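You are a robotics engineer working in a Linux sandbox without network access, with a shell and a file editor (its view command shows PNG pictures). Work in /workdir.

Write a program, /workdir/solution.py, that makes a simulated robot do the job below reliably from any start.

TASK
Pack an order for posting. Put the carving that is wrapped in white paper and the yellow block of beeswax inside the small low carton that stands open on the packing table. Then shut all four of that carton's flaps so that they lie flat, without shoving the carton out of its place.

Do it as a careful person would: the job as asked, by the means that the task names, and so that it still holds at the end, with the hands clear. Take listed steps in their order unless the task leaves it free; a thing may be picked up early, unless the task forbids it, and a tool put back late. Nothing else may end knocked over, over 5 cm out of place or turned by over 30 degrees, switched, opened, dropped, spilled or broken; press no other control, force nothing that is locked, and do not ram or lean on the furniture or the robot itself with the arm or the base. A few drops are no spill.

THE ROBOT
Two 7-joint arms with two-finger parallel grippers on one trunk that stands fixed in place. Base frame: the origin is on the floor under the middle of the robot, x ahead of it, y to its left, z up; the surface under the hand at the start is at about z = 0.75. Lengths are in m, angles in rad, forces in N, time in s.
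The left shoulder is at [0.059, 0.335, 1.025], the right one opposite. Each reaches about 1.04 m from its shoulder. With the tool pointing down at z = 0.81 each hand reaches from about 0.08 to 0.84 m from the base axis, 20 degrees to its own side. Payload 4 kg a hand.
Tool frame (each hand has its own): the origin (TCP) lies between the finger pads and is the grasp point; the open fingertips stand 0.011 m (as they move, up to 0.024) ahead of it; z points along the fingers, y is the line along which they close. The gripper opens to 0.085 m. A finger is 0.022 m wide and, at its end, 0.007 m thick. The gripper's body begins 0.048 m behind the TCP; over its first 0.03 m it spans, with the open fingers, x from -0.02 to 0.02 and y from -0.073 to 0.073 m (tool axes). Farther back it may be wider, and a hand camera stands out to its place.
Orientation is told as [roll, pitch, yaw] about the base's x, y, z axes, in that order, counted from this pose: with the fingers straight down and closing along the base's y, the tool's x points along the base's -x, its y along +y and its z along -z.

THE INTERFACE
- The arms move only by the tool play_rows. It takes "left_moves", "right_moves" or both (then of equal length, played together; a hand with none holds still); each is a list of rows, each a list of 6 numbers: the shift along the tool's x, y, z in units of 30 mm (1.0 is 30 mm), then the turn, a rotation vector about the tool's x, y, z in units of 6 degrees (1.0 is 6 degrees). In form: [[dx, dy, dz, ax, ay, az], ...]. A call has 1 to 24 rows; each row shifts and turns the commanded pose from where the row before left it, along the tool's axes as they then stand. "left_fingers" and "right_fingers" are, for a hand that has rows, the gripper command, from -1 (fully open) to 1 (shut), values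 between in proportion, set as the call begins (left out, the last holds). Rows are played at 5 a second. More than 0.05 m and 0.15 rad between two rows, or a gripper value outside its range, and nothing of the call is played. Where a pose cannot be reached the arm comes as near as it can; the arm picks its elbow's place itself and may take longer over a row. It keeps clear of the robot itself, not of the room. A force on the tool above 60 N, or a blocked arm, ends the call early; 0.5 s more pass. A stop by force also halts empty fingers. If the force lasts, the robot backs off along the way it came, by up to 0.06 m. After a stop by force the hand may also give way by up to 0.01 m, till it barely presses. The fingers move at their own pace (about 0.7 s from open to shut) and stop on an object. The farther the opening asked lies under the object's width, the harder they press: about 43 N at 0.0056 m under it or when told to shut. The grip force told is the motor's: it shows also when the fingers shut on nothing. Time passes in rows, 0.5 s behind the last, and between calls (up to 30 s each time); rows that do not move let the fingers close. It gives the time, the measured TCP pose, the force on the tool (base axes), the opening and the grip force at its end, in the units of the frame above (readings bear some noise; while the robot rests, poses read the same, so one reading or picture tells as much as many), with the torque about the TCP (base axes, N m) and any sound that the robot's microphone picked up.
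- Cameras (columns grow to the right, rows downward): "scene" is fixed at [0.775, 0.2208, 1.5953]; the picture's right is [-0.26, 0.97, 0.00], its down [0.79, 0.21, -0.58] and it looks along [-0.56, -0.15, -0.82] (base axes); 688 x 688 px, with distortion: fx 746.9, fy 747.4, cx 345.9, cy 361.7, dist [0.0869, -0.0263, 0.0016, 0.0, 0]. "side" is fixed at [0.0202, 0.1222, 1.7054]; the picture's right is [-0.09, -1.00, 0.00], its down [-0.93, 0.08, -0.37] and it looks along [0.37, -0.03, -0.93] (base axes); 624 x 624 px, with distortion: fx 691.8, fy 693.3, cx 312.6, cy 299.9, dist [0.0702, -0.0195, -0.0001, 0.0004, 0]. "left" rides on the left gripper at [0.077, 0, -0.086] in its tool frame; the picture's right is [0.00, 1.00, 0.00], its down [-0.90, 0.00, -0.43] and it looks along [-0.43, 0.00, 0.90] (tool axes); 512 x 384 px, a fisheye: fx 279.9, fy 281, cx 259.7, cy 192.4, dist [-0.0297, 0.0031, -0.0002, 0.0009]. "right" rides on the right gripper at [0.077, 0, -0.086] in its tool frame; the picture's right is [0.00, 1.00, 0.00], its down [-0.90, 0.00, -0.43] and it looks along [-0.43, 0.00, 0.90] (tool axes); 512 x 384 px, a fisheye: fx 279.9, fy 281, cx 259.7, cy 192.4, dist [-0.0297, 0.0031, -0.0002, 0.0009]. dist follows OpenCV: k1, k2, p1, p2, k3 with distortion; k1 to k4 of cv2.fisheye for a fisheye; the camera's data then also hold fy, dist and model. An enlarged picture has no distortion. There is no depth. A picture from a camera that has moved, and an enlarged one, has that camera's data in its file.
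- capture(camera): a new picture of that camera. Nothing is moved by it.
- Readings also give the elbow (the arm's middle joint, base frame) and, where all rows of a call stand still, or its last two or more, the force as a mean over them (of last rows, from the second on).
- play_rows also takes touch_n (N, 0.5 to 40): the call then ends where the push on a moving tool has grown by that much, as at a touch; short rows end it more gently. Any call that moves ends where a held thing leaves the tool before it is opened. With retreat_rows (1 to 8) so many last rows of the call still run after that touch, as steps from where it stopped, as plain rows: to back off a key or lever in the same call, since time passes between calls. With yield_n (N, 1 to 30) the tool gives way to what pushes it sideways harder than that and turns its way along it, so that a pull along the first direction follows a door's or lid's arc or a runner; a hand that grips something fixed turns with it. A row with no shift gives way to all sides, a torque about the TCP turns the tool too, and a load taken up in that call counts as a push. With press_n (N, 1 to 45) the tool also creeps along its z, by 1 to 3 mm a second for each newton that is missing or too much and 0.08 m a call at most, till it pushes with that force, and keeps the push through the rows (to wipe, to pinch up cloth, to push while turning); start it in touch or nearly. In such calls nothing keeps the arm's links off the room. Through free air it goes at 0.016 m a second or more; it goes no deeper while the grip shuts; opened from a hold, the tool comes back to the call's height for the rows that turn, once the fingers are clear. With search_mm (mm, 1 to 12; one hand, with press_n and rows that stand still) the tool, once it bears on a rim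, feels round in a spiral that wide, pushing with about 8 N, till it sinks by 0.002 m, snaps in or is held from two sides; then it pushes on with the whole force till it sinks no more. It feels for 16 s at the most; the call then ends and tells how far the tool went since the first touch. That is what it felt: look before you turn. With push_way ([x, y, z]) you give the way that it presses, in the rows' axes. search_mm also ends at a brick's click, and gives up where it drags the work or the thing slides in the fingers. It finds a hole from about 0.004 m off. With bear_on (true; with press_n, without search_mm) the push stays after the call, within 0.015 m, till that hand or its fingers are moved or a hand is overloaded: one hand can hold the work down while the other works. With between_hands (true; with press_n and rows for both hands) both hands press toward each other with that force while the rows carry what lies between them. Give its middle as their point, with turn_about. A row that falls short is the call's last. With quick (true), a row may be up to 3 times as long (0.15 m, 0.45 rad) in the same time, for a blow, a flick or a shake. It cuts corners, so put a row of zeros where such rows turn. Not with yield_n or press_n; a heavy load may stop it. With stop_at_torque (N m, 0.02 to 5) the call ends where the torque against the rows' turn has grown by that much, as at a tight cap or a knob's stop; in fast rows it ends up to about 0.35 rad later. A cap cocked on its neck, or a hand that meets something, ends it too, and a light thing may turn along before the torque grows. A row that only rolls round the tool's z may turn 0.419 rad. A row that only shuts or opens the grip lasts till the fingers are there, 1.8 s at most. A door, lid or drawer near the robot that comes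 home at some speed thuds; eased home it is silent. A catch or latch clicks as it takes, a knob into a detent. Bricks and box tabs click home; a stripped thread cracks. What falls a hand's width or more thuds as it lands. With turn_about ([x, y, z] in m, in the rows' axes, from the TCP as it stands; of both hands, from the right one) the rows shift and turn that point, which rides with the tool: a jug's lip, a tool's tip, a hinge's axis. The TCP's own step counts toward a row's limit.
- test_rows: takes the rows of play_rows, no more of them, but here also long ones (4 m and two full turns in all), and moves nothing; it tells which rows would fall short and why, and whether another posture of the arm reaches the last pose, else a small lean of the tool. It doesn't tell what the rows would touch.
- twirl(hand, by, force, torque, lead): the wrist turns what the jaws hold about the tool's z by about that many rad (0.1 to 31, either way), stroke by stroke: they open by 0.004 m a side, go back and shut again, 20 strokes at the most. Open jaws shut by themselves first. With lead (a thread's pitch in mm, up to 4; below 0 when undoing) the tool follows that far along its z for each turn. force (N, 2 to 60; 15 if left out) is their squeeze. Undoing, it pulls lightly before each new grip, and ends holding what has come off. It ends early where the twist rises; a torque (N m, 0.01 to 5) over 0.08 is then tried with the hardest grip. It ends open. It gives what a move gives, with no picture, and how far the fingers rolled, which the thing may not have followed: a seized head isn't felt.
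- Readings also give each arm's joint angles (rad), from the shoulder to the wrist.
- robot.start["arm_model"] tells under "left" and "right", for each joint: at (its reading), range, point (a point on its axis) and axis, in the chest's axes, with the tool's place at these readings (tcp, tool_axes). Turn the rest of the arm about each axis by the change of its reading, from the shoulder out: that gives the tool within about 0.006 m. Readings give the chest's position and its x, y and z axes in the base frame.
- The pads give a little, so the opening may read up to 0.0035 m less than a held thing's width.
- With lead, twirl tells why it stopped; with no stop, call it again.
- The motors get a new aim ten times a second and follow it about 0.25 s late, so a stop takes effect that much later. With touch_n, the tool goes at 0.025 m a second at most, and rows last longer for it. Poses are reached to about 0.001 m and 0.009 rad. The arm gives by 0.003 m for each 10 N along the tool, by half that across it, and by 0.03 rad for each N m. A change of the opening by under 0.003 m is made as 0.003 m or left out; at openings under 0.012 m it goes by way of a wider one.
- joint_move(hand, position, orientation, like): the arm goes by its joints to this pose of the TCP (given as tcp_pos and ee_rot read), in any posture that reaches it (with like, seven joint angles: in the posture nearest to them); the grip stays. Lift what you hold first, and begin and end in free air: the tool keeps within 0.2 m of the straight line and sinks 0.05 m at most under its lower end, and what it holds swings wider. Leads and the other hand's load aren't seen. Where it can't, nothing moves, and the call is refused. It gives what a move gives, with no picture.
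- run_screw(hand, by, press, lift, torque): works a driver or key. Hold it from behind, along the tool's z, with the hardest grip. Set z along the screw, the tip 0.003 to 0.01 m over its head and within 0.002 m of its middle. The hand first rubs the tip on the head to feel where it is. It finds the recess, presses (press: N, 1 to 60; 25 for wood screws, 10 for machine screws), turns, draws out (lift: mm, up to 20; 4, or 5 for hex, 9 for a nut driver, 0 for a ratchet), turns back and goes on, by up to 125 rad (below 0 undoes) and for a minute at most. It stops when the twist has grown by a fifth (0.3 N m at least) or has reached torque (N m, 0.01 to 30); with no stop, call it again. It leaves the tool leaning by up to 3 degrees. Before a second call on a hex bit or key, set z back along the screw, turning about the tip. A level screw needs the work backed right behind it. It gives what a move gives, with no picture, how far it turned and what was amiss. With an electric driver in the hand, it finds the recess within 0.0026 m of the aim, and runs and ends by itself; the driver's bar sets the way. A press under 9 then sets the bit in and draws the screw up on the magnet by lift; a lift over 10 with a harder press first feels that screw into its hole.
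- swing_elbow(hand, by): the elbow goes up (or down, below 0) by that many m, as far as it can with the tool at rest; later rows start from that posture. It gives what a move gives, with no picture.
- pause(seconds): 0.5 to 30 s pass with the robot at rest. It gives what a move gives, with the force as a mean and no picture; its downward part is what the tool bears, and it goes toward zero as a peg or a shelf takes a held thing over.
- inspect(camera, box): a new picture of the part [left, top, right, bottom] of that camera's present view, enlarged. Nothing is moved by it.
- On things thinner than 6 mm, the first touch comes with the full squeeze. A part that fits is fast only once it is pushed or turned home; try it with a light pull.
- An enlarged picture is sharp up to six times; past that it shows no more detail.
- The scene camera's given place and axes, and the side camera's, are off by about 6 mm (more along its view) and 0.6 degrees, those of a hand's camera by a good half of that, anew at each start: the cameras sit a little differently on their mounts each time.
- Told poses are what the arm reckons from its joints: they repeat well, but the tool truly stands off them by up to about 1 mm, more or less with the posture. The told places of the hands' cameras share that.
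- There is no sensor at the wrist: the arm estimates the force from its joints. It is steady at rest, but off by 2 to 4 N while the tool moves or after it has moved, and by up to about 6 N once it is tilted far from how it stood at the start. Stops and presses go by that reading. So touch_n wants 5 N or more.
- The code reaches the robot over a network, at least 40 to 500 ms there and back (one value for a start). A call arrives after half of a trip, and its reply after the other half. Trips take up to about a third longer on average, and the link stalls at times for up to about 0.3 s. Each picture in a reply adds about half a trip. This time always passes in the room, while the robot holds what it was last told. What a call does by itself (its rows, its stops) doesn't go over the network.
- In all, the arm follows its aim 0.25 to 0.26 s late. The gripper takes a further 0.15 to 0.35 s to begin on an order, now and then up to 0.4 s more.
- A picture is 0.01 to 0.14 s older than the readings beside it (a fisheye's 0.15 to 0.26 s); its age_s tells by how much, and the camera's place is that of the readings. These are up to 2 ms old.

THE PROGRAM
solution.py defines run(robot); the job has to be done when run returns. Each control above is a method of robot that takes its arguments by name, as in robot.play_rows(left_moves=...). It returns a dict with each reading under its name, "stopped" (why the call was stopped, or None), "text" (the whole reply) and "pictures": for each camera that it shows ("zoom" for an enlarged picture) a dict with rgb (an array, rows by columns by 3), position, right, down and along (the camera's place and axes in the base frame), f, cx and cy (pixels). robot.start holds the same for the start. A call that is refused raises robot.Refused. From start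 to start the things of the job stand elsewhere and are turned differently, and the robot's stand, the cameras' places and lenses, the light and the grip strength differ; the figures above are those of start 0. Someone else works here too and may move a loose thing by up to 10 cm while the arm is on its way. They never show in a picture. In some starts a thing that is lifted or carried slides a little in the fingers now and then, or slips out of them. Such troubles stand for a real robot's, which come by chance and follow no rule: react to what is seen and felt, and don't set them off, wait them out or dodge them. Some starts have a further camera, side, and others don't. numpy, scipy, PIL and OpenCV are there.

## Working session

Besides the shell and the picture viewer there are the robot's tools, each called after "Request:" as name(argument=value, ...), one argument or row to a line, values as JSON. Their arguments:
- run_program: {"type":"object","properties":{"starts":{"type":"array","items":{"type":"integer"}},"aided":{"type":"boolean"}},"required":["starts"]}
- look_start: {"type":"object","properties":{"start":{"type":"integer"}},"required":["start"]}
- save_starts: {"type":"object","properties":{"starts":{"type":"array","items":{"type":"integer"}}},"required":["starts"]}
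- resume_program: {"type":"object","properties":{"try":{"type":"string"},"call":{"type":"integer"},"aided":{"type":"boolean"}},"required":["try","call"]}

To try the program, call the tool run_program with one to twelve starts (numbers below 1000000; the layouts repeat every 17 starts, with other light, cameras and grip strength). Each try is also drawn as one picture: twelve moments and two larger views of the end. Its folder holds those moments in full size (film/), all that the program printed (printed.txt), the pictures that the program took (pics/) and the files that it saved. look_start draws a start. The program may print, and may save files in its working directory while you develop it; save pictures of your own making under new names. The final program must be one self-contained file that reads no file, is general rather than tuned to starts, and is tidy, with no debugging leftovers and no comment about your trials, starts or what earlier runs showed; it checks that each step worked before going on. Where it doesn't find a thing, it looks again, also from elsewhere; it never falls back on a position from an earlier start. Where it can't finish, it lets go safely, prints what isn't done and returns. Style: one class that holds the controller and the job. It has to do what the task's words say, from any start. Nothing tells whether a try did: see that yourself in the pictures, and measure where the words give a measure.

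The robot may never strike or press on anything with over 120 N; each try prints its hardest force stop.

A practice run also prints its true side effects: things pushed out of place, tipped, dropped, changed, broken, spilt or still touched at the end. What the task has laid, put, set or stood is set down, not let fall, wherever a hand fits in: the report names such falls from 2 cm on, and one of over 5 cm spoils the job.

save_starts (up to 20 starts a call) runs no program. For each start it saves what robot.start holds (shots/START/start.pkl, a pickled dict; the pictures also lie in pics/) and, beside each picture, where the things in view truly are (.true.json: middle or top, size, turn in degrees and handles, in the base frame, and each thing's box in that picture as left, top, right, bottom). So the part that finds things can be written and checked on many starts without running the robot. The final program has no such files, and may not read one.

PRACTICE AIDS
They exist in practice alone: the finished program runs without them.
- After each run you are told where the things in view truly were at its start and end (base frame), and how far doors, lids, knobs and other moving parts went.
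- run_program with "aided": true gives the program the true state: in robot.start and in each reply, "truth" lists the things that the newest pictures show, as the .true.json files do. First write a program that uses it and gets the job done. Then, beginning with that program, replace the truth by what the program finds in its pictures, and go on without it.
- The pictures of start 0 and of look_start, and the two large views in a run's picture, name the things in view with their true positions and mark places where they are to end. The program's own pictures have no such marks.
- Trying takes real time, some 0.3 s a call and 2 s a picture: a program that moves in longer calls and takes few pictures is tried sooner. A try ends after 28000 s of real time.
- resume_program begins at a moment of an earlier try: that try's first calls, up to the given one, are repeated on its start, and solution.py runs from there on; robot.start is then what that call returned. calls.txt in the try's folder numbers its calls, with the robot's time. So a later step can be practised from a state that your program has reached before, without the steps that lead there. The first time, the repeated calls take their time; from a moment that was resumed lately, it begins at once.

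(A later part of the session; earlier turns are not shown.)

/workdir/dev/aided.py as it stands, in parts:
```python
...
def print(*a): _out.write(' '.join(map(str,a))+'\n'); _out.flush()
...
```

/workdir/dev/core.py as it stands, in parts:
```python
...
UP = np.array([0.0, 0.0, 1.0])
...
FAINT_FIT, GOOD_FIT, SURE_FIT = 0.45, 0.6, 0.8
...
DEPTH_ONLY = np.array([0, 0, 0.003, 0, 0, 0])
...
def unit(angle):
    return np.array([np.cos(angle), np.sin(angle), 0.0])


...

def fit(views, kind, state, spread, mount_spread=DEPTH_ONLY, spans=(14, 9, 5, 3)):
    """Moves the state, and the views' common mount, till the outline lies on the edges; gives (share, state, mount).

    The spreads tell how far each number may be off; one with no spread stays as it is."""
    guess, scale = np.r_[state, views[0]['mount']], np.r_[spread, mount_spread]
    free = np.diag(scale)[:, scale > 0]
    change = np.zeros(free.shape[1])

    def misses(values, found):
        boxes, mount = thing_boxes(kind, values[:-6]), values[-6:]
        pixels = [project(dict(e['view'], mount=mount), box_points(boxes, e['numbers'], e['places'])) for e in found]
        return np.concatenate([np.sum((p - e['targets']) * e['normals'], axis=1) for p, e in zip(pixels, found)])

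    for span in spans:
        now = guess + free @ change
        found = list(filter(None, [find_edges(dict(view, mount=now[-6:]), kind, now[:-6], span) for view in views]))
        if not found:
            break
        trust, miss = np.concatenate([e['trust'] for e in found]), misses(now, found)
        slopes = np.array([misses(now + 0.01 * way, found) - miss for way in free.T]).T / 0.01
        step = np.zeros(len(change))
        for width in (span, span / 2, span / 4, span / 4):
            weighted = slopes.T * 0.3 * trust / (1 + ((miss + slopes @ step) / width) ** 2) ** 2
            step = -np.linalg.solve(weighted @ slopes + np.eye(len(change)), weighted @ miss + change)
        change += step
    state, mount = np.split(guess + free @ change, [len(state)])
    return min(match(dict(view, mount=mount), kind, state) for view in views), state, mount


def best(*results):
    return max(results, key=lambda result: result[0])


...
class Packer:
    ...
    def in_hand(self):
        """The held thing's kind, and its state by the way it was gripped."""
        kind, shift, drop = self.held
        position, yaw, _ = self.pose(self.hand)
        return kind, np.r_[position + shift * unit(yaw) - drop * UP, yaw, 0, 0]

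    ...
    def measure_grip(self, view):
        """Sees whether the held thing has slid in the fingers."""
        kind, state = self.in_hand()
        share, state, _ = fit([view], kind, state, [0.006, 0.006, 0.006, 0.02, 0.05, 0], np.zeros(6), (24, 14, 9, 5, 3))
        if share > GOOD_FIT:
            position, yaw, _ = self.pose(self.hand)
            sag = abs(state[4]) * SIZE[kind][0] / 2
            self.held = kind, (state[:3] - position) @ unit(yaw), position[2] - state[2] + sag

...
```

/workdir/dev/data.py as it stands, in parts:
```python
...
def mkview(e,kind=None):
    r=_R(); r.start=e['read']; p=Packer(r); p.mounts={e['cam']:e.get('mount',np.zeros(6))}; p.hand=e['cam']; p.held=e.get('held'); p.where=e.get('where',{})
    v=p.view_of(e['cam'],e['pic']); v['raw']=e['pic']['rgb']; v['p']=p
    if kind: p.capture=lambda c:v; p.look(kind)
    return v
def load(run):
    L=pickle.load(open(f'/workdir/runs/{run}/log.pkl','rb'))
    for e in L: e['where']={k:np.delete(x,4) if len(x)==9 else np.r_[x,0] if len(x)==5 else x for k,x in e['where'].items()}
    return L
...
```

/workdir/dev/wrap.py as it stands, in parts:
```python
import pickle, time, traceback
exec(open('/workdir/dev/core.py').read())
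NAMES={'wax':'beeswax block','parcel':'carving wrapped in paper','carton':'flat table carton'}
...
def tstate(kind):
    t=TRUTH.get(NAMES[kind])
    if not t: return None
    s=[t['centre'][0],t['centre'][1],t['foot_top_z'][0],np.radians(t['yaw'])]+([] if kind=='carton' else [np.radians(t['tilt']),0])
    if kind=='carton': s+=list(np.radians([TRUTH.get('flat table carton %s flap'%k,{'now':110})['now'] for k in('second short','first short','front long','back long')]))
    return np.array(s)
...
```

```bash
cd /workdir && cat > /tmp/h2.py <<'E'
exec(open('/tmp/f.py').read().split("if __name__")[0])
import time
SP=[0.006, 0.006, 0.006, 0.02, 0.05, 0]
def old(v,kind,st): return fit([v],kind,st,SP,np.zeros(6),(24,14,9,5,3))
def new2(v,kind,st): return best(*[fit([v],kind,st+np.r_[d*unit(st[3]),0,0,0],SP,np.zeros(6),(9,5,3)) for d in (0,-0.006,0.006,-0.012,0.012)])
def new3(v,kind,st): return best(*[fit([v],kind,st+np.r_[d*unit(st[3]),0,0,0],SP,np.zeros(6)) for d in (0,-0.006,0.006,-0.012,0.012)])
rng=np.random.default_rng(0); res={'wax':[],'parcel':[]}
for p in sorted(glob.glob('/workdir/runs/*/log.pkl')):
    try: L=load(p.split('/')[-2])
    except Exception as ex: continue
    for e in L:
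        if not e['tag'].startswith('put_in') or not e.get('held') or len(e['held'])!=3: continue
        try:
            v=mkview(e); kind,st=v['p'].in_hand(); t=tstate(e['truth'],kind)
        except Exception as ex: continue
        u=unit(st[3])
        for k in range(3):
            s0=st+np.r_[rng.uniform(-.009,.009)*u+rng.uniform(0,0.006)*UP,0,rng.uniform(-.04,.04),0]*(k>0)
            o=[]
            for f in(old,new2,new3):
                t0=time.time(); sh,s,_=f(v,kind,s0); s=s if sh>GOOD_FIT else s0; o+=[abs((s[:3]-t[:3])@u*1000),abs(s[2]-st[2])*1000,time.time()-t0]
            res[kind].append([k>0]+o)
for kind,r in res.items():
    r=np.array(r)
    for pert in(0,1):
        q=r[r[:,0]==pert][:,1:]
        print(kind,pert,len(q))
        for i,n in enumerate(('old','new2','new3')): print('  ',n,'along',np.percentile(q[:,3*i],[50,90,100]),'>4.5:',(q[:,3*i]>4.5).sum(),'z',np.percentile(q[:,3*i+1],[50,90,100]),'t %.2f'%q[:,3*i+2].mean())
E
timeout 570 python3 /tmp/h2.py
```

```text
wax 0 50
   old along [0.84 2.1  3.26] >4.5: 0 z [1.19 3.62 9.99] t 0.01
   new2 along [0.84 2.08 3.27] >4.5: 0 z [1.1  3.6  9.87] t 0.02
   new3 along [0.84 2.08 3.27] >4.5: 0 z [1.15 3.6  9.84] t 0.03
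wax 1 100
   old along [0.83 2.84 8.79] >4.5: 5 z [1.21 4.26 9.45] t 0.01
   new2 along [0.78 2.28 3.41] >4.5: 0 z [ 1.14  3.31 10.  ] t 0.02
   new3 along [0.75 2.29 3.43] >4.5: 0 z [1.2  3.32 9.99] t 0.03
parcel 0 63
   old along [1.7  2.39 4.12] >4.5: 0 z [0.44 1.38 6.99] t 0.01
   new2 along [1.65 2.38 4.13] >4.5: 0 z [0.43 1.34 6.97] t 0.03
   new3 along [1.61 2.37 4.12] >4.5: 0 z [0.42 1.33 6.96] t 0.03
parcel 1 126
   old along [1.67 2.41 4.72] >4.5: 1 z [0.56 1.54 7.29] t 0.01
   new2 along [1.63 2.36 4.1 ] >4.5: 0 z [0.59 1.44 7.17] t 0.03
   new3 along [1.63 2.37 4.1 ] >4.5: 0 z [0.58 1.45 7.3 ] t 0.03
```

```bash
cd /workdir && python3 - <<'E'
s=open('dev/core.py').read()
a='''        share, state, _ = fit([view], kind, state, [0.006, 0.006, 0.006, 0.02, 0.05, 0], np.zeros(6), (24, 14, 9, 5, 3))
'''
b='''        guesses = [np.r_[state[:3] + slide * unit(state[3]), state[3:]] for slide in (0, -0.006, 0.006, -0.012, 0.012)]
        share, state, _ = best(*[fit([view], kind, guess, [0.006, 0.006, 0.006, 0.02, 0.05, 0], np.zeros(6))
                                 for guess in guesses])
'''
assert s.count(a)==1; s=s.replace(a,b)
a='mount_spread=DEPTH_ONLY, spans=(14, 9, 5, 3)):'; assert s.count(a)==1; s=s.replace(a,'mount_spread=DEPTH_ONLY):')
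a='    for span in spans:\n'; assert s.count(a)==1; s=s.replace(a,'    for span in (14, 9, 5, 3):\n')
a='"""Sees whether the held thing has slid in the fingers."""'; assert s.count(a)==1
s=s.replace(a,'"""Sees whether the held thing has slid in the fingers. Several guesses tell its outline from its inner edges."""' if False else a)
open('dev/core.py','w').write(s)
E
grep -n "fit(\[" dev/core.py | grep -v refit; grep -n "fit(views" dev/core.py; awk 'length>120' dev/core.py; python3 -m pyflakes dev/core.py 2>&1 | head; cp dev/core.py dev/core_v8.py; cp dev/core.py solution.py; diff dev/core_v7.py solution.py; python3 -c "import solution"
```

```text
281:    return fit([view], kind, state, np.r_[0.02, 0.02, 0, 0.2, 0.15 * (state[4:] > 1)])[:2]
730:        share, state, _ = best(*[fit([view], kind, guess, [0.006, 0.006, 0.006, 0.02, 0.05, 0], np.zeros(6))
839:        share, state, _ = fit([view], 'carton', read_flaps(view, carton, 95), [0.01, 0.01, 0, 0.1] + [0.3] * 4)
246:def fit(views, kind, state, spread, mount_spread=DEPTH_ONLY):
544:        share, state, mount = fit(views, 'carton', np.r_[place, np.where(untouched, FLAP_OPEN, flaps)],
python3.13: No module named pyflakes
246c246
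< def fit(views, kind, state, spread, mount_spread=DEPTH_ONLY, spans=(14, 9, 5, 3)):
---
> def fit(views, kind, state, spread, mount_spread=DEPTH_ONLY):
259c259
<     for span in spans:
---
>     for span in (14, 9, 5, 3):
729c729,731
<         share, state, _ = fit([view], kind, state, [0.006, 0.006, 0.006, 0.02, 0.05, 0], np.zeros(6), (24, 14, 9, 5, 3))
---
>         guesses = [np.r_[state[:3] + slide * unit(state[3]), state[3:]] for slide in (0, -0.006, 0.006, -0.012, 0.012)]
>         share, state, _ = best(*[fit([view], kind, guess, [0.006, 0.006, 0.006, 0.02, 0.05, 0], np.zeros(6))
>                                  for guess in guesses])
```

Request:
run_program(
  starts=[226,227,228,229,230,231],
)

```text
start 226: the program ran to its end; ended at 213 s after 98 calls; force stops 0; side effects: none; picture: runs/031_start226/film.png
truly, at the start (base frame, m): carving wrapped in paper middle [0.45, -0.268, 0.766], turned -17.0 degrees; flat table carton top [0.403, 0.198, 0.753], turned -74.0 degrees; beeswax block middle [0.416, 0.416, 0.762], turned -38.0 degrees; flat table carton first short flap middle [0.374, 0.297, 0.841], turned to 110.0 degrees (shut 0.0, open 110.0); flat table carton second short flap middle [0.432, 0.099, 0.841], turned to 110.0 degrees (shut 0.0, open 110.0); flat table carton front long flap middle [0.347, 0.182, 0.846], turned to 110.0 degrees (shut 0.0, open 110.0); flat table carton back long flap middle [0.459, 0.214, 0.846], turned to 110.0 degrees (shut 0.0, open 110.0); tall table carton back long flap middle [0.663, 0.341, 0.899], turned to -0.0 degrees (shut 0.0, open 110.0); tall table carton first short flap middle [0.67, 0.287, 0.894], turned to -0.0 degrees (shut 0.0, open 110.0); tall table carton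 second short flap middle [0.712, 0.365, 0.894], turned to -0.0 degrees (shut 0.0, open 110.0); flat table carton middle [0.403, 0.198, 0.783], turned -74.0 degrees; tall table carton front long flap middle [0.719, 0.311, 0.899], turned to -0.0 degrees (shut 0.0, open 110.0); tall table carton middle [0.691, 0.326, 0.821], turned 61.0 degrees
truly, at the end (base frame, m): carving wrapped in paper middle [0.41, 0.171, 0.77], turned 106.0 degrees; flat table carton top [0.404, 0.198, 0.753], turned -74.0 degrees; beeswax block middle [0.385, 0.261, 0.766], turned 16.0 degrees; flat table carton first short flap middle [0.383, 0.266, 0.818], turned to -0.0 degrees (shut 0.0, open 110.0); flat table carton second short flap middle [0.424, 0.13, 0.818], turned to -0.0 degrees (shut 0.0, open 110.0); flat table carton front long flap middle [0.379, 0.191, 0.823], turned to -0.0 degrees (shut 0.0, open 110.0); flat table carton back long flap middle [0.428, 0.206, 0.823], turned to -0.0 degrees (shut 0.0, open 110.0); tall table carton back long flap middle [0.663, 0.341, 0.899], turned to -0.0 degrees (shut 0.0, open 110.0); tall table carton second short flap middle [0.712, 0.365, 0.894], turned to -0.0 degrees (shut 0.0, open 110.0); tall table carton first short flap middle [0.67, 0.287, 0.894], turned to -0.0 degrees (shut 0.0, open 110.0); tall table carton front long flap middle [0.719, 0.311, 0.899], turned to -0.0 degrees (shut 0.0, open 110.0)
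truly, parts that move: flat table carton first short flap turns from 0 (shut) to 110 (open) degrees: 110 at the start, -0 to 110 on the way, -0 at the end; flat table carton second short flap turns from 0 (shut) to 110 (open) degrees: 110 at the start, -0 to 110 on the way, -0 at the end; flat table carton front long flap turns from 0 (shut) to 110 (open) degrees: 110 at the start, -0 to 151.9 on the way, -0 at the end; flat table carton back long flap turns from 0 (shut) to 110 (open) degrees: 110 at the start, -0 to 147.4 on the way, -0 at the end; tall table carton back long flap turns from 0 (shut) to 110 (open) degrees: -0 at the start, -0 to -0 on the way, -0 at the end; tall table carton first short flap turns from 0 (shut) to 110 (open) degrees: -0 at the start, -0 to -0 on the way, -0 at the end; tall table carton second short flap turns from 0 (shut) to 110 (open) degrees: -0 at the start, -0 to -0 on the way, -0 at the end; tall table carton front long flap turns from 0 (shut) to 110 (open) degrees: -0 at the start, -0 to -0 on the way, -0 at the end
The beeswax and the carving are in the carton, and its four flaps are shut.

start 227: the program ran to its end; ended at 221 s after 99 calls; force stops 0; side effects: none; picture: runs/031_start227/film.png
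truly, at the start (base frame, m): carving wrapped in paper middle [0.452, -0.187, 0.766], turned -96.0 degrees; flat table carton top [0.433, 0.053, 0.753], turned -73.0 degrees; beeswax block middle [0.523, 0.226, 0.762], turned -85.0 degrees; flat table carton first short flap middle [0.403, 0.152, 0.841], turned to 110.0 degrees (shut 0.0, open 110.0); flat table carton second short flap middle [0.463, -0.046, 0.841], turned to 110.0 degrees (shut 0.0, open 110.0); flat table carton front long flap middle [0.377, 0.036, 0.846], turned to 110.0 degrees (shut 0.0, open 110.0); flat table carton back long flap middle [0.489, 0.07, 0.846], turned to 110.0 degrees (shut 0.0, open 110.0); tall table carton first short flap middle [0.67, 0.287, 0.894], turned to -0.0 degrees (shut 0.0, open 110.0); tall table carton back long flap middle [0.663, 0.341, 0.899], turned to -0.0 degrees (shut 0.0, open 110.0); tall table carton front long flap middle [0.719, 0.311, 0.899], turned to -0.0 degrees (shut 0.0, open 110.0); tall table carton second short flap middle [0.712, 0.365, 0.894], turned to -0.0 degrees (shut 0.0, open 110.0); tall table carton middle [0.691, 0.326, 0.821], turned 61.0 degrees; flat table carton middle [0.433, 0.053, 0.783], turned -73.0 degrees; dark red pen middle [0.677, 0.113, 0.757], turned 78.0 degrees
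truly, at the end (base frame, m): carving wrapped in paper middle [0.441, 0.028, 0.77], turned 107.0 degrees; flat table carton top [0.433, 0.053, 0.753], turned -73.0 degrees; beeswax block middle [0.413, 0.116, 0.766], turned 17.0 degrees; flat table carton first short flap middle [0.412, 0.121, 0.818], turned to -0.0 degrees (shut 0.0, open 110.0); flat table carton second short flap middle [0.454, -0.015, 0.818], turned to -0.0 degrees (shut 0.0, open 110.0); flat table carton front long flap middle [0.408, 0.045, 0.823], turned to -0.0 degrees (shut 0.0, open 110.0); flat table carton back long flap middle [0.458, 0.061, 0.823], turned to -0.0 degrees (shut 0.0, open 110.0); tall table carton back long flap middle [0.663, 0.341, 0.899], turned to -0.0 degrees (shut 0.0, open 110.0); tall table carton second short flap middle [0.712, 0.365, 0.894], turned to -0.0 degrees (shut 0.0, open 110.0); tall table carton first short flap middle [0.67, 0.287, 0.894], turned to -0.0 degrees (shut 0.0, open 110.0); tall table carton front long flap middle [0.719, 0.311, 0.899], turned to -0.0 degrees (shut 0.0, open 110.0)
truly, parts that move: flat table carton first short flap turns from 0 (shut) to 110 (open) degrees: 110 at the start, -0 to 110 on the way, -0 at the end; flat table carton second short flap turns from 0 (shut) to 110 (open) degrees: 110 at the start, -0 to 110 on the way, -0 at the end; flat table carton front long flap turns from 0 (shut) to 110 (open) degrees: 110 at the start, -0 to 156.4 on the way, -0 at the end; flat table carton back long flap turns from 0 (shut) to 110 (open) degrees: 110 at the start, -0 to 158.2 on the way, -0 at the end; tall table carton first short flap turns from 0 (shut) to 110 (open) degrees: -0 at the start, -0 to -0 on the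 way, -0 at the end; tall table carton back long flap turns from 0 (shut) to 110 (open) degrees: -0 at the start, -0 to -0 on the way, -0 at the end; tall table carton front long flap turns from 0 (shut) to 110 (open) degrees: -0 at the start, -0 to -0 on the way, -0 at the end; tall table carton second short flap turns from 0 (shut) to 110 (open) degrees: -0 at the start, -0 to -0 on the way, -0 at the end
The wax slipped out of the fingers and fell.
The beeswax and the carving are in the carton, and its four flaps are shut.

start 228: the program ran to its end; ended at 198 s after 86 calls; force stops 0; side effects: none; picture: runs/031_start228/film.png
truly, at the start (base frame, m): carving wrapped in paper middle [0.444, -0.294, 0.766], turned -72.0 degrees; flat table carton top [0.363, 0.021, 0.753], turned 153.0 degrees; beeswax block middle [0.43, 0.238, 0.762], turned -97.0 degrees; flat table carton first short flap middle [0.455, -0.026, 0.841], turned to 110.0 degrees (shut 0.0, open 110.0); flat table carton second short flap middle [0.271, 0.068, 0.841], turned to 110.0 degrees (shut 0.0, open 110.0); flat table carton front long flap middle [0.39, 0.073, 0.846], turned to 110.0 degrees (shut 0.0, open 110.0); flat table carton back long flap middle [0.336, -0.031, 0.846], turned to 110.0 degrees (shut 0.0, open 110.0); tall table carton first short flap middle [0.67, 0.337, 0.894], turned to -0.0 degrees (shut 0.0, open 110.0); tall table carton back long flap middle [0.663, 0.392, 0.899], turned to -0.0 degrees (shut 0.0, open 110.0); tall table carton front long flap middle [0.719, 0.361, 0.899], turned to -0.0 degrees (shut 0.0, open 110.0); tall table carton second short flap middle [0.712, 0.416, 0.894], turned to -0.0 degrees (shut 0.0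, open 110.0); tall table carton middle [0.691, 0.376, 0.821], turned 62.0 degrees; dark red pen middle [0.677, 0.163, 0.757], turned 78.0 degrees; flat table carton middle [0.363, 0.021, 0.783], turned 153.0 degrees
truly, at the end (base frame, m): carving wrapped in paper middle [0.386, 0.012, 0.77], turned -27.0 degrees; flat table carton top [0.364, 0.023, 0.753], turned 153.0 degrees; beeswax block middle [0.305, 0.054, 0.766], turned -117.0 degrees; flat table carton first short flap middle [0.427, -0.009, 0.818], turned to -0.0 degrees (shut 0.0, open 110.0); flat table carton second short flap middle [0.3, 0.055, 0.818], turned to -0.0 degrees (shut 0.0, open 110.0); flat table carton front long flap middle [0.376, 0.046, 0.823], turned to -0.0 degrees (shut 0.0, open 110.0); flat table carton back long flap middle [0.352, -0.001, 0.823], turned to -0.0 degrees (shut 0.0, open 110.0); tall table carton back long flap middle [0.663, 0.392, 0.899], turned to -0.0 degrees (shut 0.0, open 110.0); tall table carton first short flap middle [0.67, 0.337, 0.894], turned to -0.0 degrees (shut 0.0, open 110.0); tall table carton front long flap middle [0.719, 0.361, 0.899], turned to -0.0 degrees (shut 0.0, open 110.0); tall table carton middle [0.691, 0.376, 0.821], turned 62.0 degrees
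truly, parts that move: flat table carton first short flap turns from 0 (shut) to 110 (open) degrees: 110 at the start, -0 to 110 on the way, -0 at the end; flat table carton second short flap turns from 0 (shut) to 110 (open) degrees: 110 at the start, -0 to 110 on the way, -0 at the end; flat table carton front long flap turns from 0 (shut) to 110 (open) degrees: 110 at the start, -0 to 155.2 on the way, -0 at the end; flat table carton back long flap turns from 0 (shut) to 110 (open) degrees: 110 at the start, -0 to 154.5 on the way, -0 at the end; tall table carton first short flap turns from 0 (shut) to 110 (open) degrees: -0 at the start, -0 to -0 on the way, -0 at the end; tall table carton back long flap turns from 0 (shut) to 110 (open) degrees: -0 at the start, -0 to -0 on the way, -0 at the end; tall table carton front long flap turns from 0 (shut) to 110 (open) degrees: -0 at the start, -0 to -0 on the way, -0 at the end; tall table carton second short flap turns from 0 (shut) to 110 (open) degrees: -0 at the start, -0 to -0 on the way, -0 at the end
The beeswax and the carving are in the carton, and its four flaps are shut.

start 229: the program ran to its end; ended at 211 s after 87 calls; force stops 0; side effects: none; picture: runs/031_start229/film.png
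truly, at the start (base frame, m): carving wrapped in paper middle [0.423, -0.27, 0.766], turned 0.0 degrees; flat table carton top [0.405, -0.035, 0.753], turned -99.0 degrees; beeswax block middle [0.272, 0.368, 0.762], turned -67.0 degrees; flat table carton first short flap middle [0.421, 0.067, 0.841], turned to 110.0 degrees (shut 0.0, open 110.0); flat table carton second short flap middle [0.389, -0.137, 0.841], turned to 110.0 degrees (shut 0.0, open 110.0); flat table carton front long flap middle [0.347, -0.026, 0.846], turned to 110.0 degrees (shut 0.0, open 110.0); flat table carton back long flap middle [0.463, -0.044, 0.846], turned to 110.0 degrees (shut 0.0, open 110.0); flat table carton middle [0.405, -0.035, 0.783], turned -99.0 degrees; tall table carton first short flap middle [0.62, 0.287, 0.894], turned to -0.0 degrees (shut 0.0, open 110.0); tall table carton back long flap middle [0.613, 0.341, 0.899], turned to -0.0 degrees (shut 0.0, open 110.0); tall table carton front long flap middle [0.669, 0.311, 0.899], turned to -0.0 degrees (shut 0.0, open 110.0); tall table carton second short flap middle [0.662, 0.365, 0.894], turned to -0.0 degrees (shut 0.0, open 110.0); white wrapping sheet middle [0.747, -0.069, 0.751], its own corners [[0.817, -0.309, 0.751], [0.936, 0.094, 0.751], [0.677, 0.171, 0.752], [0.558, -0.232, 0.75]], 100% lying open; white wrapping sheet middle [0.756, -0.078, 0.751], its own corners [[0.836, -0.314, 0.751], [0.938, 0.093, 0.751], [0.676, 0.158, 0.751], [0.574, -0.249, 0.75]], 100% lying open; white wrapping sheet middle [0.765, -0.072, 0.75], its own corners [[0.855, -0.305, 0.75], [0.939, 0.107, 0.75], [0.675, 0.161, 0.75], [0.591, -0.251, 0.75]], 100% lying open; white wrapping sheet middle [0.772, -0.078, 0.75],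 its own corners [[0.872, -0.307, 0.75], [0.938, 0.108, 0.75], [0.672, 0.151, 0.75], [0.606, -0.264, 0.75]], 100% lying open
truly, at the end (base frame, m): carving wrapped in paper middle [0.402, -0.061, 0.77], turned 81.0 degrees; flat table carton top [0.406, -0.035, 0.753], turned -98.0 degrees; beeswax block middle [0.414, 0.031, 0.766], turned -8.0 degrees; flat table carton first short flap middle [0.416, 0.035, 0.818], turned to -0.0 degrees (shut 0.0, open 110.0); flat table carton second short flap middle [0.395, -0.105, 0.818], turned to -0.0 degrees (shut 0.0, open 110.0); flat table carton front long flap middle [0.38, -0.031, 0.823], turned to -0.0 degrees (shut 0.0, open 110.0); flat table carton back long flap middle [0.431, -0.039, 0.823], turned to -0.0 degrees (shut 0.0, open 110.0); tall table carton back long flap middle [0.613, 0.341, 0.899], turned to -0.0 degrees (shut 0.0, open 110.0); tall table carton second short flap middle [0.662, 0.365, 0.894], turned to -0.0 degrees (shut 0.0, open 110.0); tall table carton first short flap middle [0.62, 0.287, 0.894], turned to -0.0 degrees (shut 0.0, open 110.0); tall table carton front long flap middle [0.669, 0.311, 0.899], turned to -0.0 degrees (shut 0.0, open 110.0); tall table carton middle [0.641, 0.326, 0.821], turned 61.0 degrees
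truly, parts that move: flat table carton first short flap turns from 0 (shut) to 110 (open) degrees: 110 at the start, -0 to 110 on the way, -0 at the end; flat table carton second short flap turns from 0 (shut) to 110 (open) degrees: 110 at the start, -0 to 110.1 on the way, -0 at the end; flat table carton front long flap turns from 0 (shut) to 110 (open) degrees: 110 at the start, -0 to 149.3 on the way, -0 at the end; flat table carton back long flap turns from 0 (shut) to 110 (open) degrees: 110 at the start, -0 to 154.8 on the way, -0 at the end; tall table carton first short flap turns from 0 (shut) to 110 (open) degrees: -0 at the start, -0 to -0 on the way, -0 at the end; tall table carton back long flap turns from 0 (shut) to 110 (open) degrees: -0 at the start, -0 to -0 on the way, -0 at the end; tall table carton front long flap turns from 0 (shut) to 110 (open) degrees: -0 at the start, -0 to -0 on the way, -0 at the end; tall table carton second short flap turns from 0 (shut) to 110 (open) degrees: -0 at the start, -0 to -0 on the way, -0 at the end
The beeswax and the carving are in the carton, and its four flaps are shut.

start 230: the program ran to its end; ended at 221 s after 96 calls; force stops 0; side effects: none; picture: runs/031_start230/film.png
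truly, at the start (base frame, m): carving wrapped in paper middle [0.396, -0.323, 0.766], turned 27.0 degrees; flat table carton top [0.373, -0.079, 0.753], turned -14.0 degrees; beeswax block middle [0.364, 0.305, 0.762], turned 124.0 degrees; flat table carton first short flap middle [0.273, -0.054, 0.841], turned to 110.0 degrees (shut 0.0, open 110.0); flat table carton second short flap middle [0.473, -0.104, 0.841], turned to 110.0 degrees (shut 0.0, open 110.0); flat table carton front long flap middle [0.359, -0.135, 0.846], turned to 110.0 degrees (shut 0.0, open 110.0); flat table carton back long flap middle [0.387, -0.022, 0.846], turned to 110.0 degrees (shut 0.0, open 110.0); flat table carton middle [0.373, -0.079, 0.783], turned -14.0 degrees; tall table carton first short flap middle [0.67, 0.287, 0.894], turned to -0.0 degrees (shut 0.0, open 110.0); dark red pen middle [0.677, 0.113, 0.757], turned 78.0 degrees; tall table carton back long flap middle [0.663, 0.342, 0.899], turned to -0.0 degrees (shut 0.0, open 110.0); tall table carton front long flap middle [0.719, 0.311, 0.899], turned to -0.0 degrees (shut 0.0, open 110.0); tall table carton second short flap middle [0.712, 0.366, 0.894], turned to -0.0 degrees (shut 0.0, open 110.0); tall table carton middle [0.691, 0.326, 0.821], turned 62.0 degrees; pale pink wrapping sheet middle [0.732, -0.43, 0.755], its own corners [[0.853, -0.498, 0.751], [0.843, -0.342, 0.763], [0.613, -0.361, 0.758], [0.623, -0.515, 0.756]], 100% lying open
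truly, at the end (base frame, m): carving wrapped in paper middle [0.4, -0.085, 0.77], turned -14.0 degrees; flat table carton top [0.373, -0.078, 0.753], turned -14.0 degrees; beeswax block middle [0.311, -0.064, 0.766], turned 76.0 degrees; flat table carton first short flap middle [0.304, -0.062, 0.818], turned to -0.0 degrees (shut 0.0, open 110.0); flat table carton second short flap middle [0.442, -0.095, 0.818], turned to -0.0 degrees (shut 0.0, open 110.0); flat table carton front long flap middle [0.367, -0.104, 0.823], turned to -0.0 degrees (shut 0.0, open 110.0); flat table carton back long flap middle [0.38, -0.053, 0.823], turned to -0.0 degrees (shut 0.0, open 110.0); tall table carton back long flap middle [0.663, 0.342, 0.899], turned to -0.0 degrees (shut 0.0, open 110.0); tall table carton first short flap middle [0.67, 0.287, 0.894], turned to -0.0 degrees (shut 0.0, open 110.0); tall table carton front long flap middle [0.719, 0.311, 0.899], turned to -0.0 degrees (shut 0.0, open 110.0)
truly, parts that move: flat table carton first short flap turns from 0 (shut) to 110 (open) degrees: 110 at the start, -0 to 110 on the way, -0 at the end; flat table carton second short flap turns from 0 (shut) to 110 (open) degrees: 110 at the start, -0 to 110 on the way, -0 at the end; flat table carton front long flap turns from 0 (shut) to 110 (open) degrees: 110 at the start, -0 to 151.6 on the way, -0 at the end; flat table carton back long flap turns from 0 (shut) to 110 (open) degrees: 110 at the start, -0 to 150.2 on the way, -0 at the end; tall table carton first short flap turns from 0 (shut) to 110 (open) degrees: -0 at the start, -0 to -0 on the way, -0 at the end; tall table carton back long flap turns from 0 (shut) to 110 (open) degrees: -0 at the start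, -0 to -0 on the way, -0 at the end; tall table carton front long flap turns from 0 (shut) to 110 (open) degrees: -0 at the start, -0 to -0 on the way, -0 at the end; tall table carton second short flap turns from 0 (shut) to 110 (open) degrees: -0 at the start, -0 to -0 on the way, -0 at the end
The beeswax and the carving are in the carton, and its four flaps are shut.

start 231: the program ran to its end; ended at 203 s after 87 calls; force stops 0; side effects: none; picture: runs/031_start231/film.png
truly, at the start (base frame, m): carving wrapped in paper middle [0.516, -0.259, 0.766], turned 53.0 degrees; flat table carton top [0.368, -0.104, 0.753], turned -90.0 degrees; beeswax block middle [0.308, 0.333, 0.762], turned 73.0 degrees; flat table carton first short flap middle [0.367, -0.001, 0.841], turned to 110.0 degrees (shut 0.0, open 110.0); flat table carton second short flap middle [0.369, -0.207, 0.841], turned to 110.0 degrees (shut 0.0, open 110.0); flat table carton front long flap middle [0.31, -0.104, 0.846], turned to 110.0 degrees (shut 0.0, open 110.0); flat table carton back long flap middle [0.426, -0.104, 0.846], turned to 110.0 degrees (shut 0.0, open 110.0); tall table carton first short flap middle [0.67, 0.337, 0.894], turned to -0.0 degrees (shut 0.0, open 110.0); flat table carton middle [0.368, -0.104, 0.783], turned -90.0 degrees; dark red pen middle [0.677, 0.163, 0.757], turned 78.0 degrees; tall table carton back long flap middle [0.663, 0.391, 0.899], turned to -0.0 degrees (shut 0.0, open 110.0); tall table carton front long flap middle [0.719, 0.361, 0.899], turned to -0.0 degrees (shut 0.0, open 110.0); pale pink wrapping sheet middle [0.732, -0.38, 0.755], its own corners [[0.853, -0.449, 0.751], [0.843, -0.293, 0.763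], [0.612, -0.311, 0.758], [0.622, -0.465, 0.756]], 100% lying open; pale pink wrapping sheet middle [0.754, -0.411, 0.764], its own corners [[0.819, -0.535, 0.764], [0.845, -0.307, 0.776], [0.688, -0.288, 0.781], [0.663, -0.515, 0.75]], 100% lying open; tall table carton middle [0.691, 0.376, 0.821], turned 61.0 degrees
truly, at the end (base frame, m): carving wrapped in paper middle [0.37, -0.129, 0.77], turned 91.0 degrees; flat table carton top [0.369, -0.104, 0.753], turned -89.0 degrees; beeswax block middle [0.368, -0.037, 0.766], turned 0.0 degrees; flat table carton first short flap middle [0.368, -0.033, 0.818], turned to -0.0 degrees (shut 0.0, open 110.0); flat table carton second short flap middle [0.37, -0.175, 0.818], turned to -0.0 degrees (shut 0.0, open 110.0); flat table carton front long flap middle [0.343, -0.104, 0.823], turned to -0.0 degrees (shut 0.0, open 110.0); flat table carton back long flap middle [0.395, -0.104, 0.823], turned to -0.0 degrees (shut 0.0, open 110.0); tall table carton back long flap middle [0.663, 0.391, 0.899], turned to -0.0 degrees (shut 0.0, open 110.0); tall table carton first short flap middle [0.67, 0.337, 0.894], turned to -0.0 degrees (shut 0.0, open 110.0); tall table carton front long flap middle [0.719, 0.361, 0.899], turned to -0.0 degrees (shut 0.0, open 110.0); tall table carton middle [0.691, 0.376, 0.821], turned 61.0 degrees
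truly, parts that move: flat table carton first short flap turns from 0 (shut) to 110 (open) degrees: 110 at the start, -0 to 110 on the way, -0 at the end; flat table carton second short flap turns from 0 (shut) to 110 (open) degrees: 110 at the start, -0 to 110 on the way, -0 at the end; flat table carton front long flap turns from 0 (shut) to 110 (open) degrees: 110 at the start, -0 to 148.6 on the way, -0 at the end; flat table carton back long flap turns from 0 (shut) to 110 (open) degrees: 110 at the start, -0 to 156.2 on the way, -0 at the end; tall table carton first short flap turns from 0 (shut) to 110 (open) degrees: -0 at the start, -0 to -0 on the way, -0 at the end; tall table carton back long flap turns from 0 (shut) to 110 (open) degrees: -0 at the start, -0 to -0 on the way, -0 at the end; tall table carton front long flap turns from 0 (shut) to 110 (open) degrees: -0 at the start, -0 to -0 on the way, -0 at the end; tall table carton second short flap turns from 0 (shut) to 110 (open) degrees: -0 at the start, -0 to -0 on the way, -0 at the end
The beeswax and the carving are in the carton, and its four flaps are shut.
```

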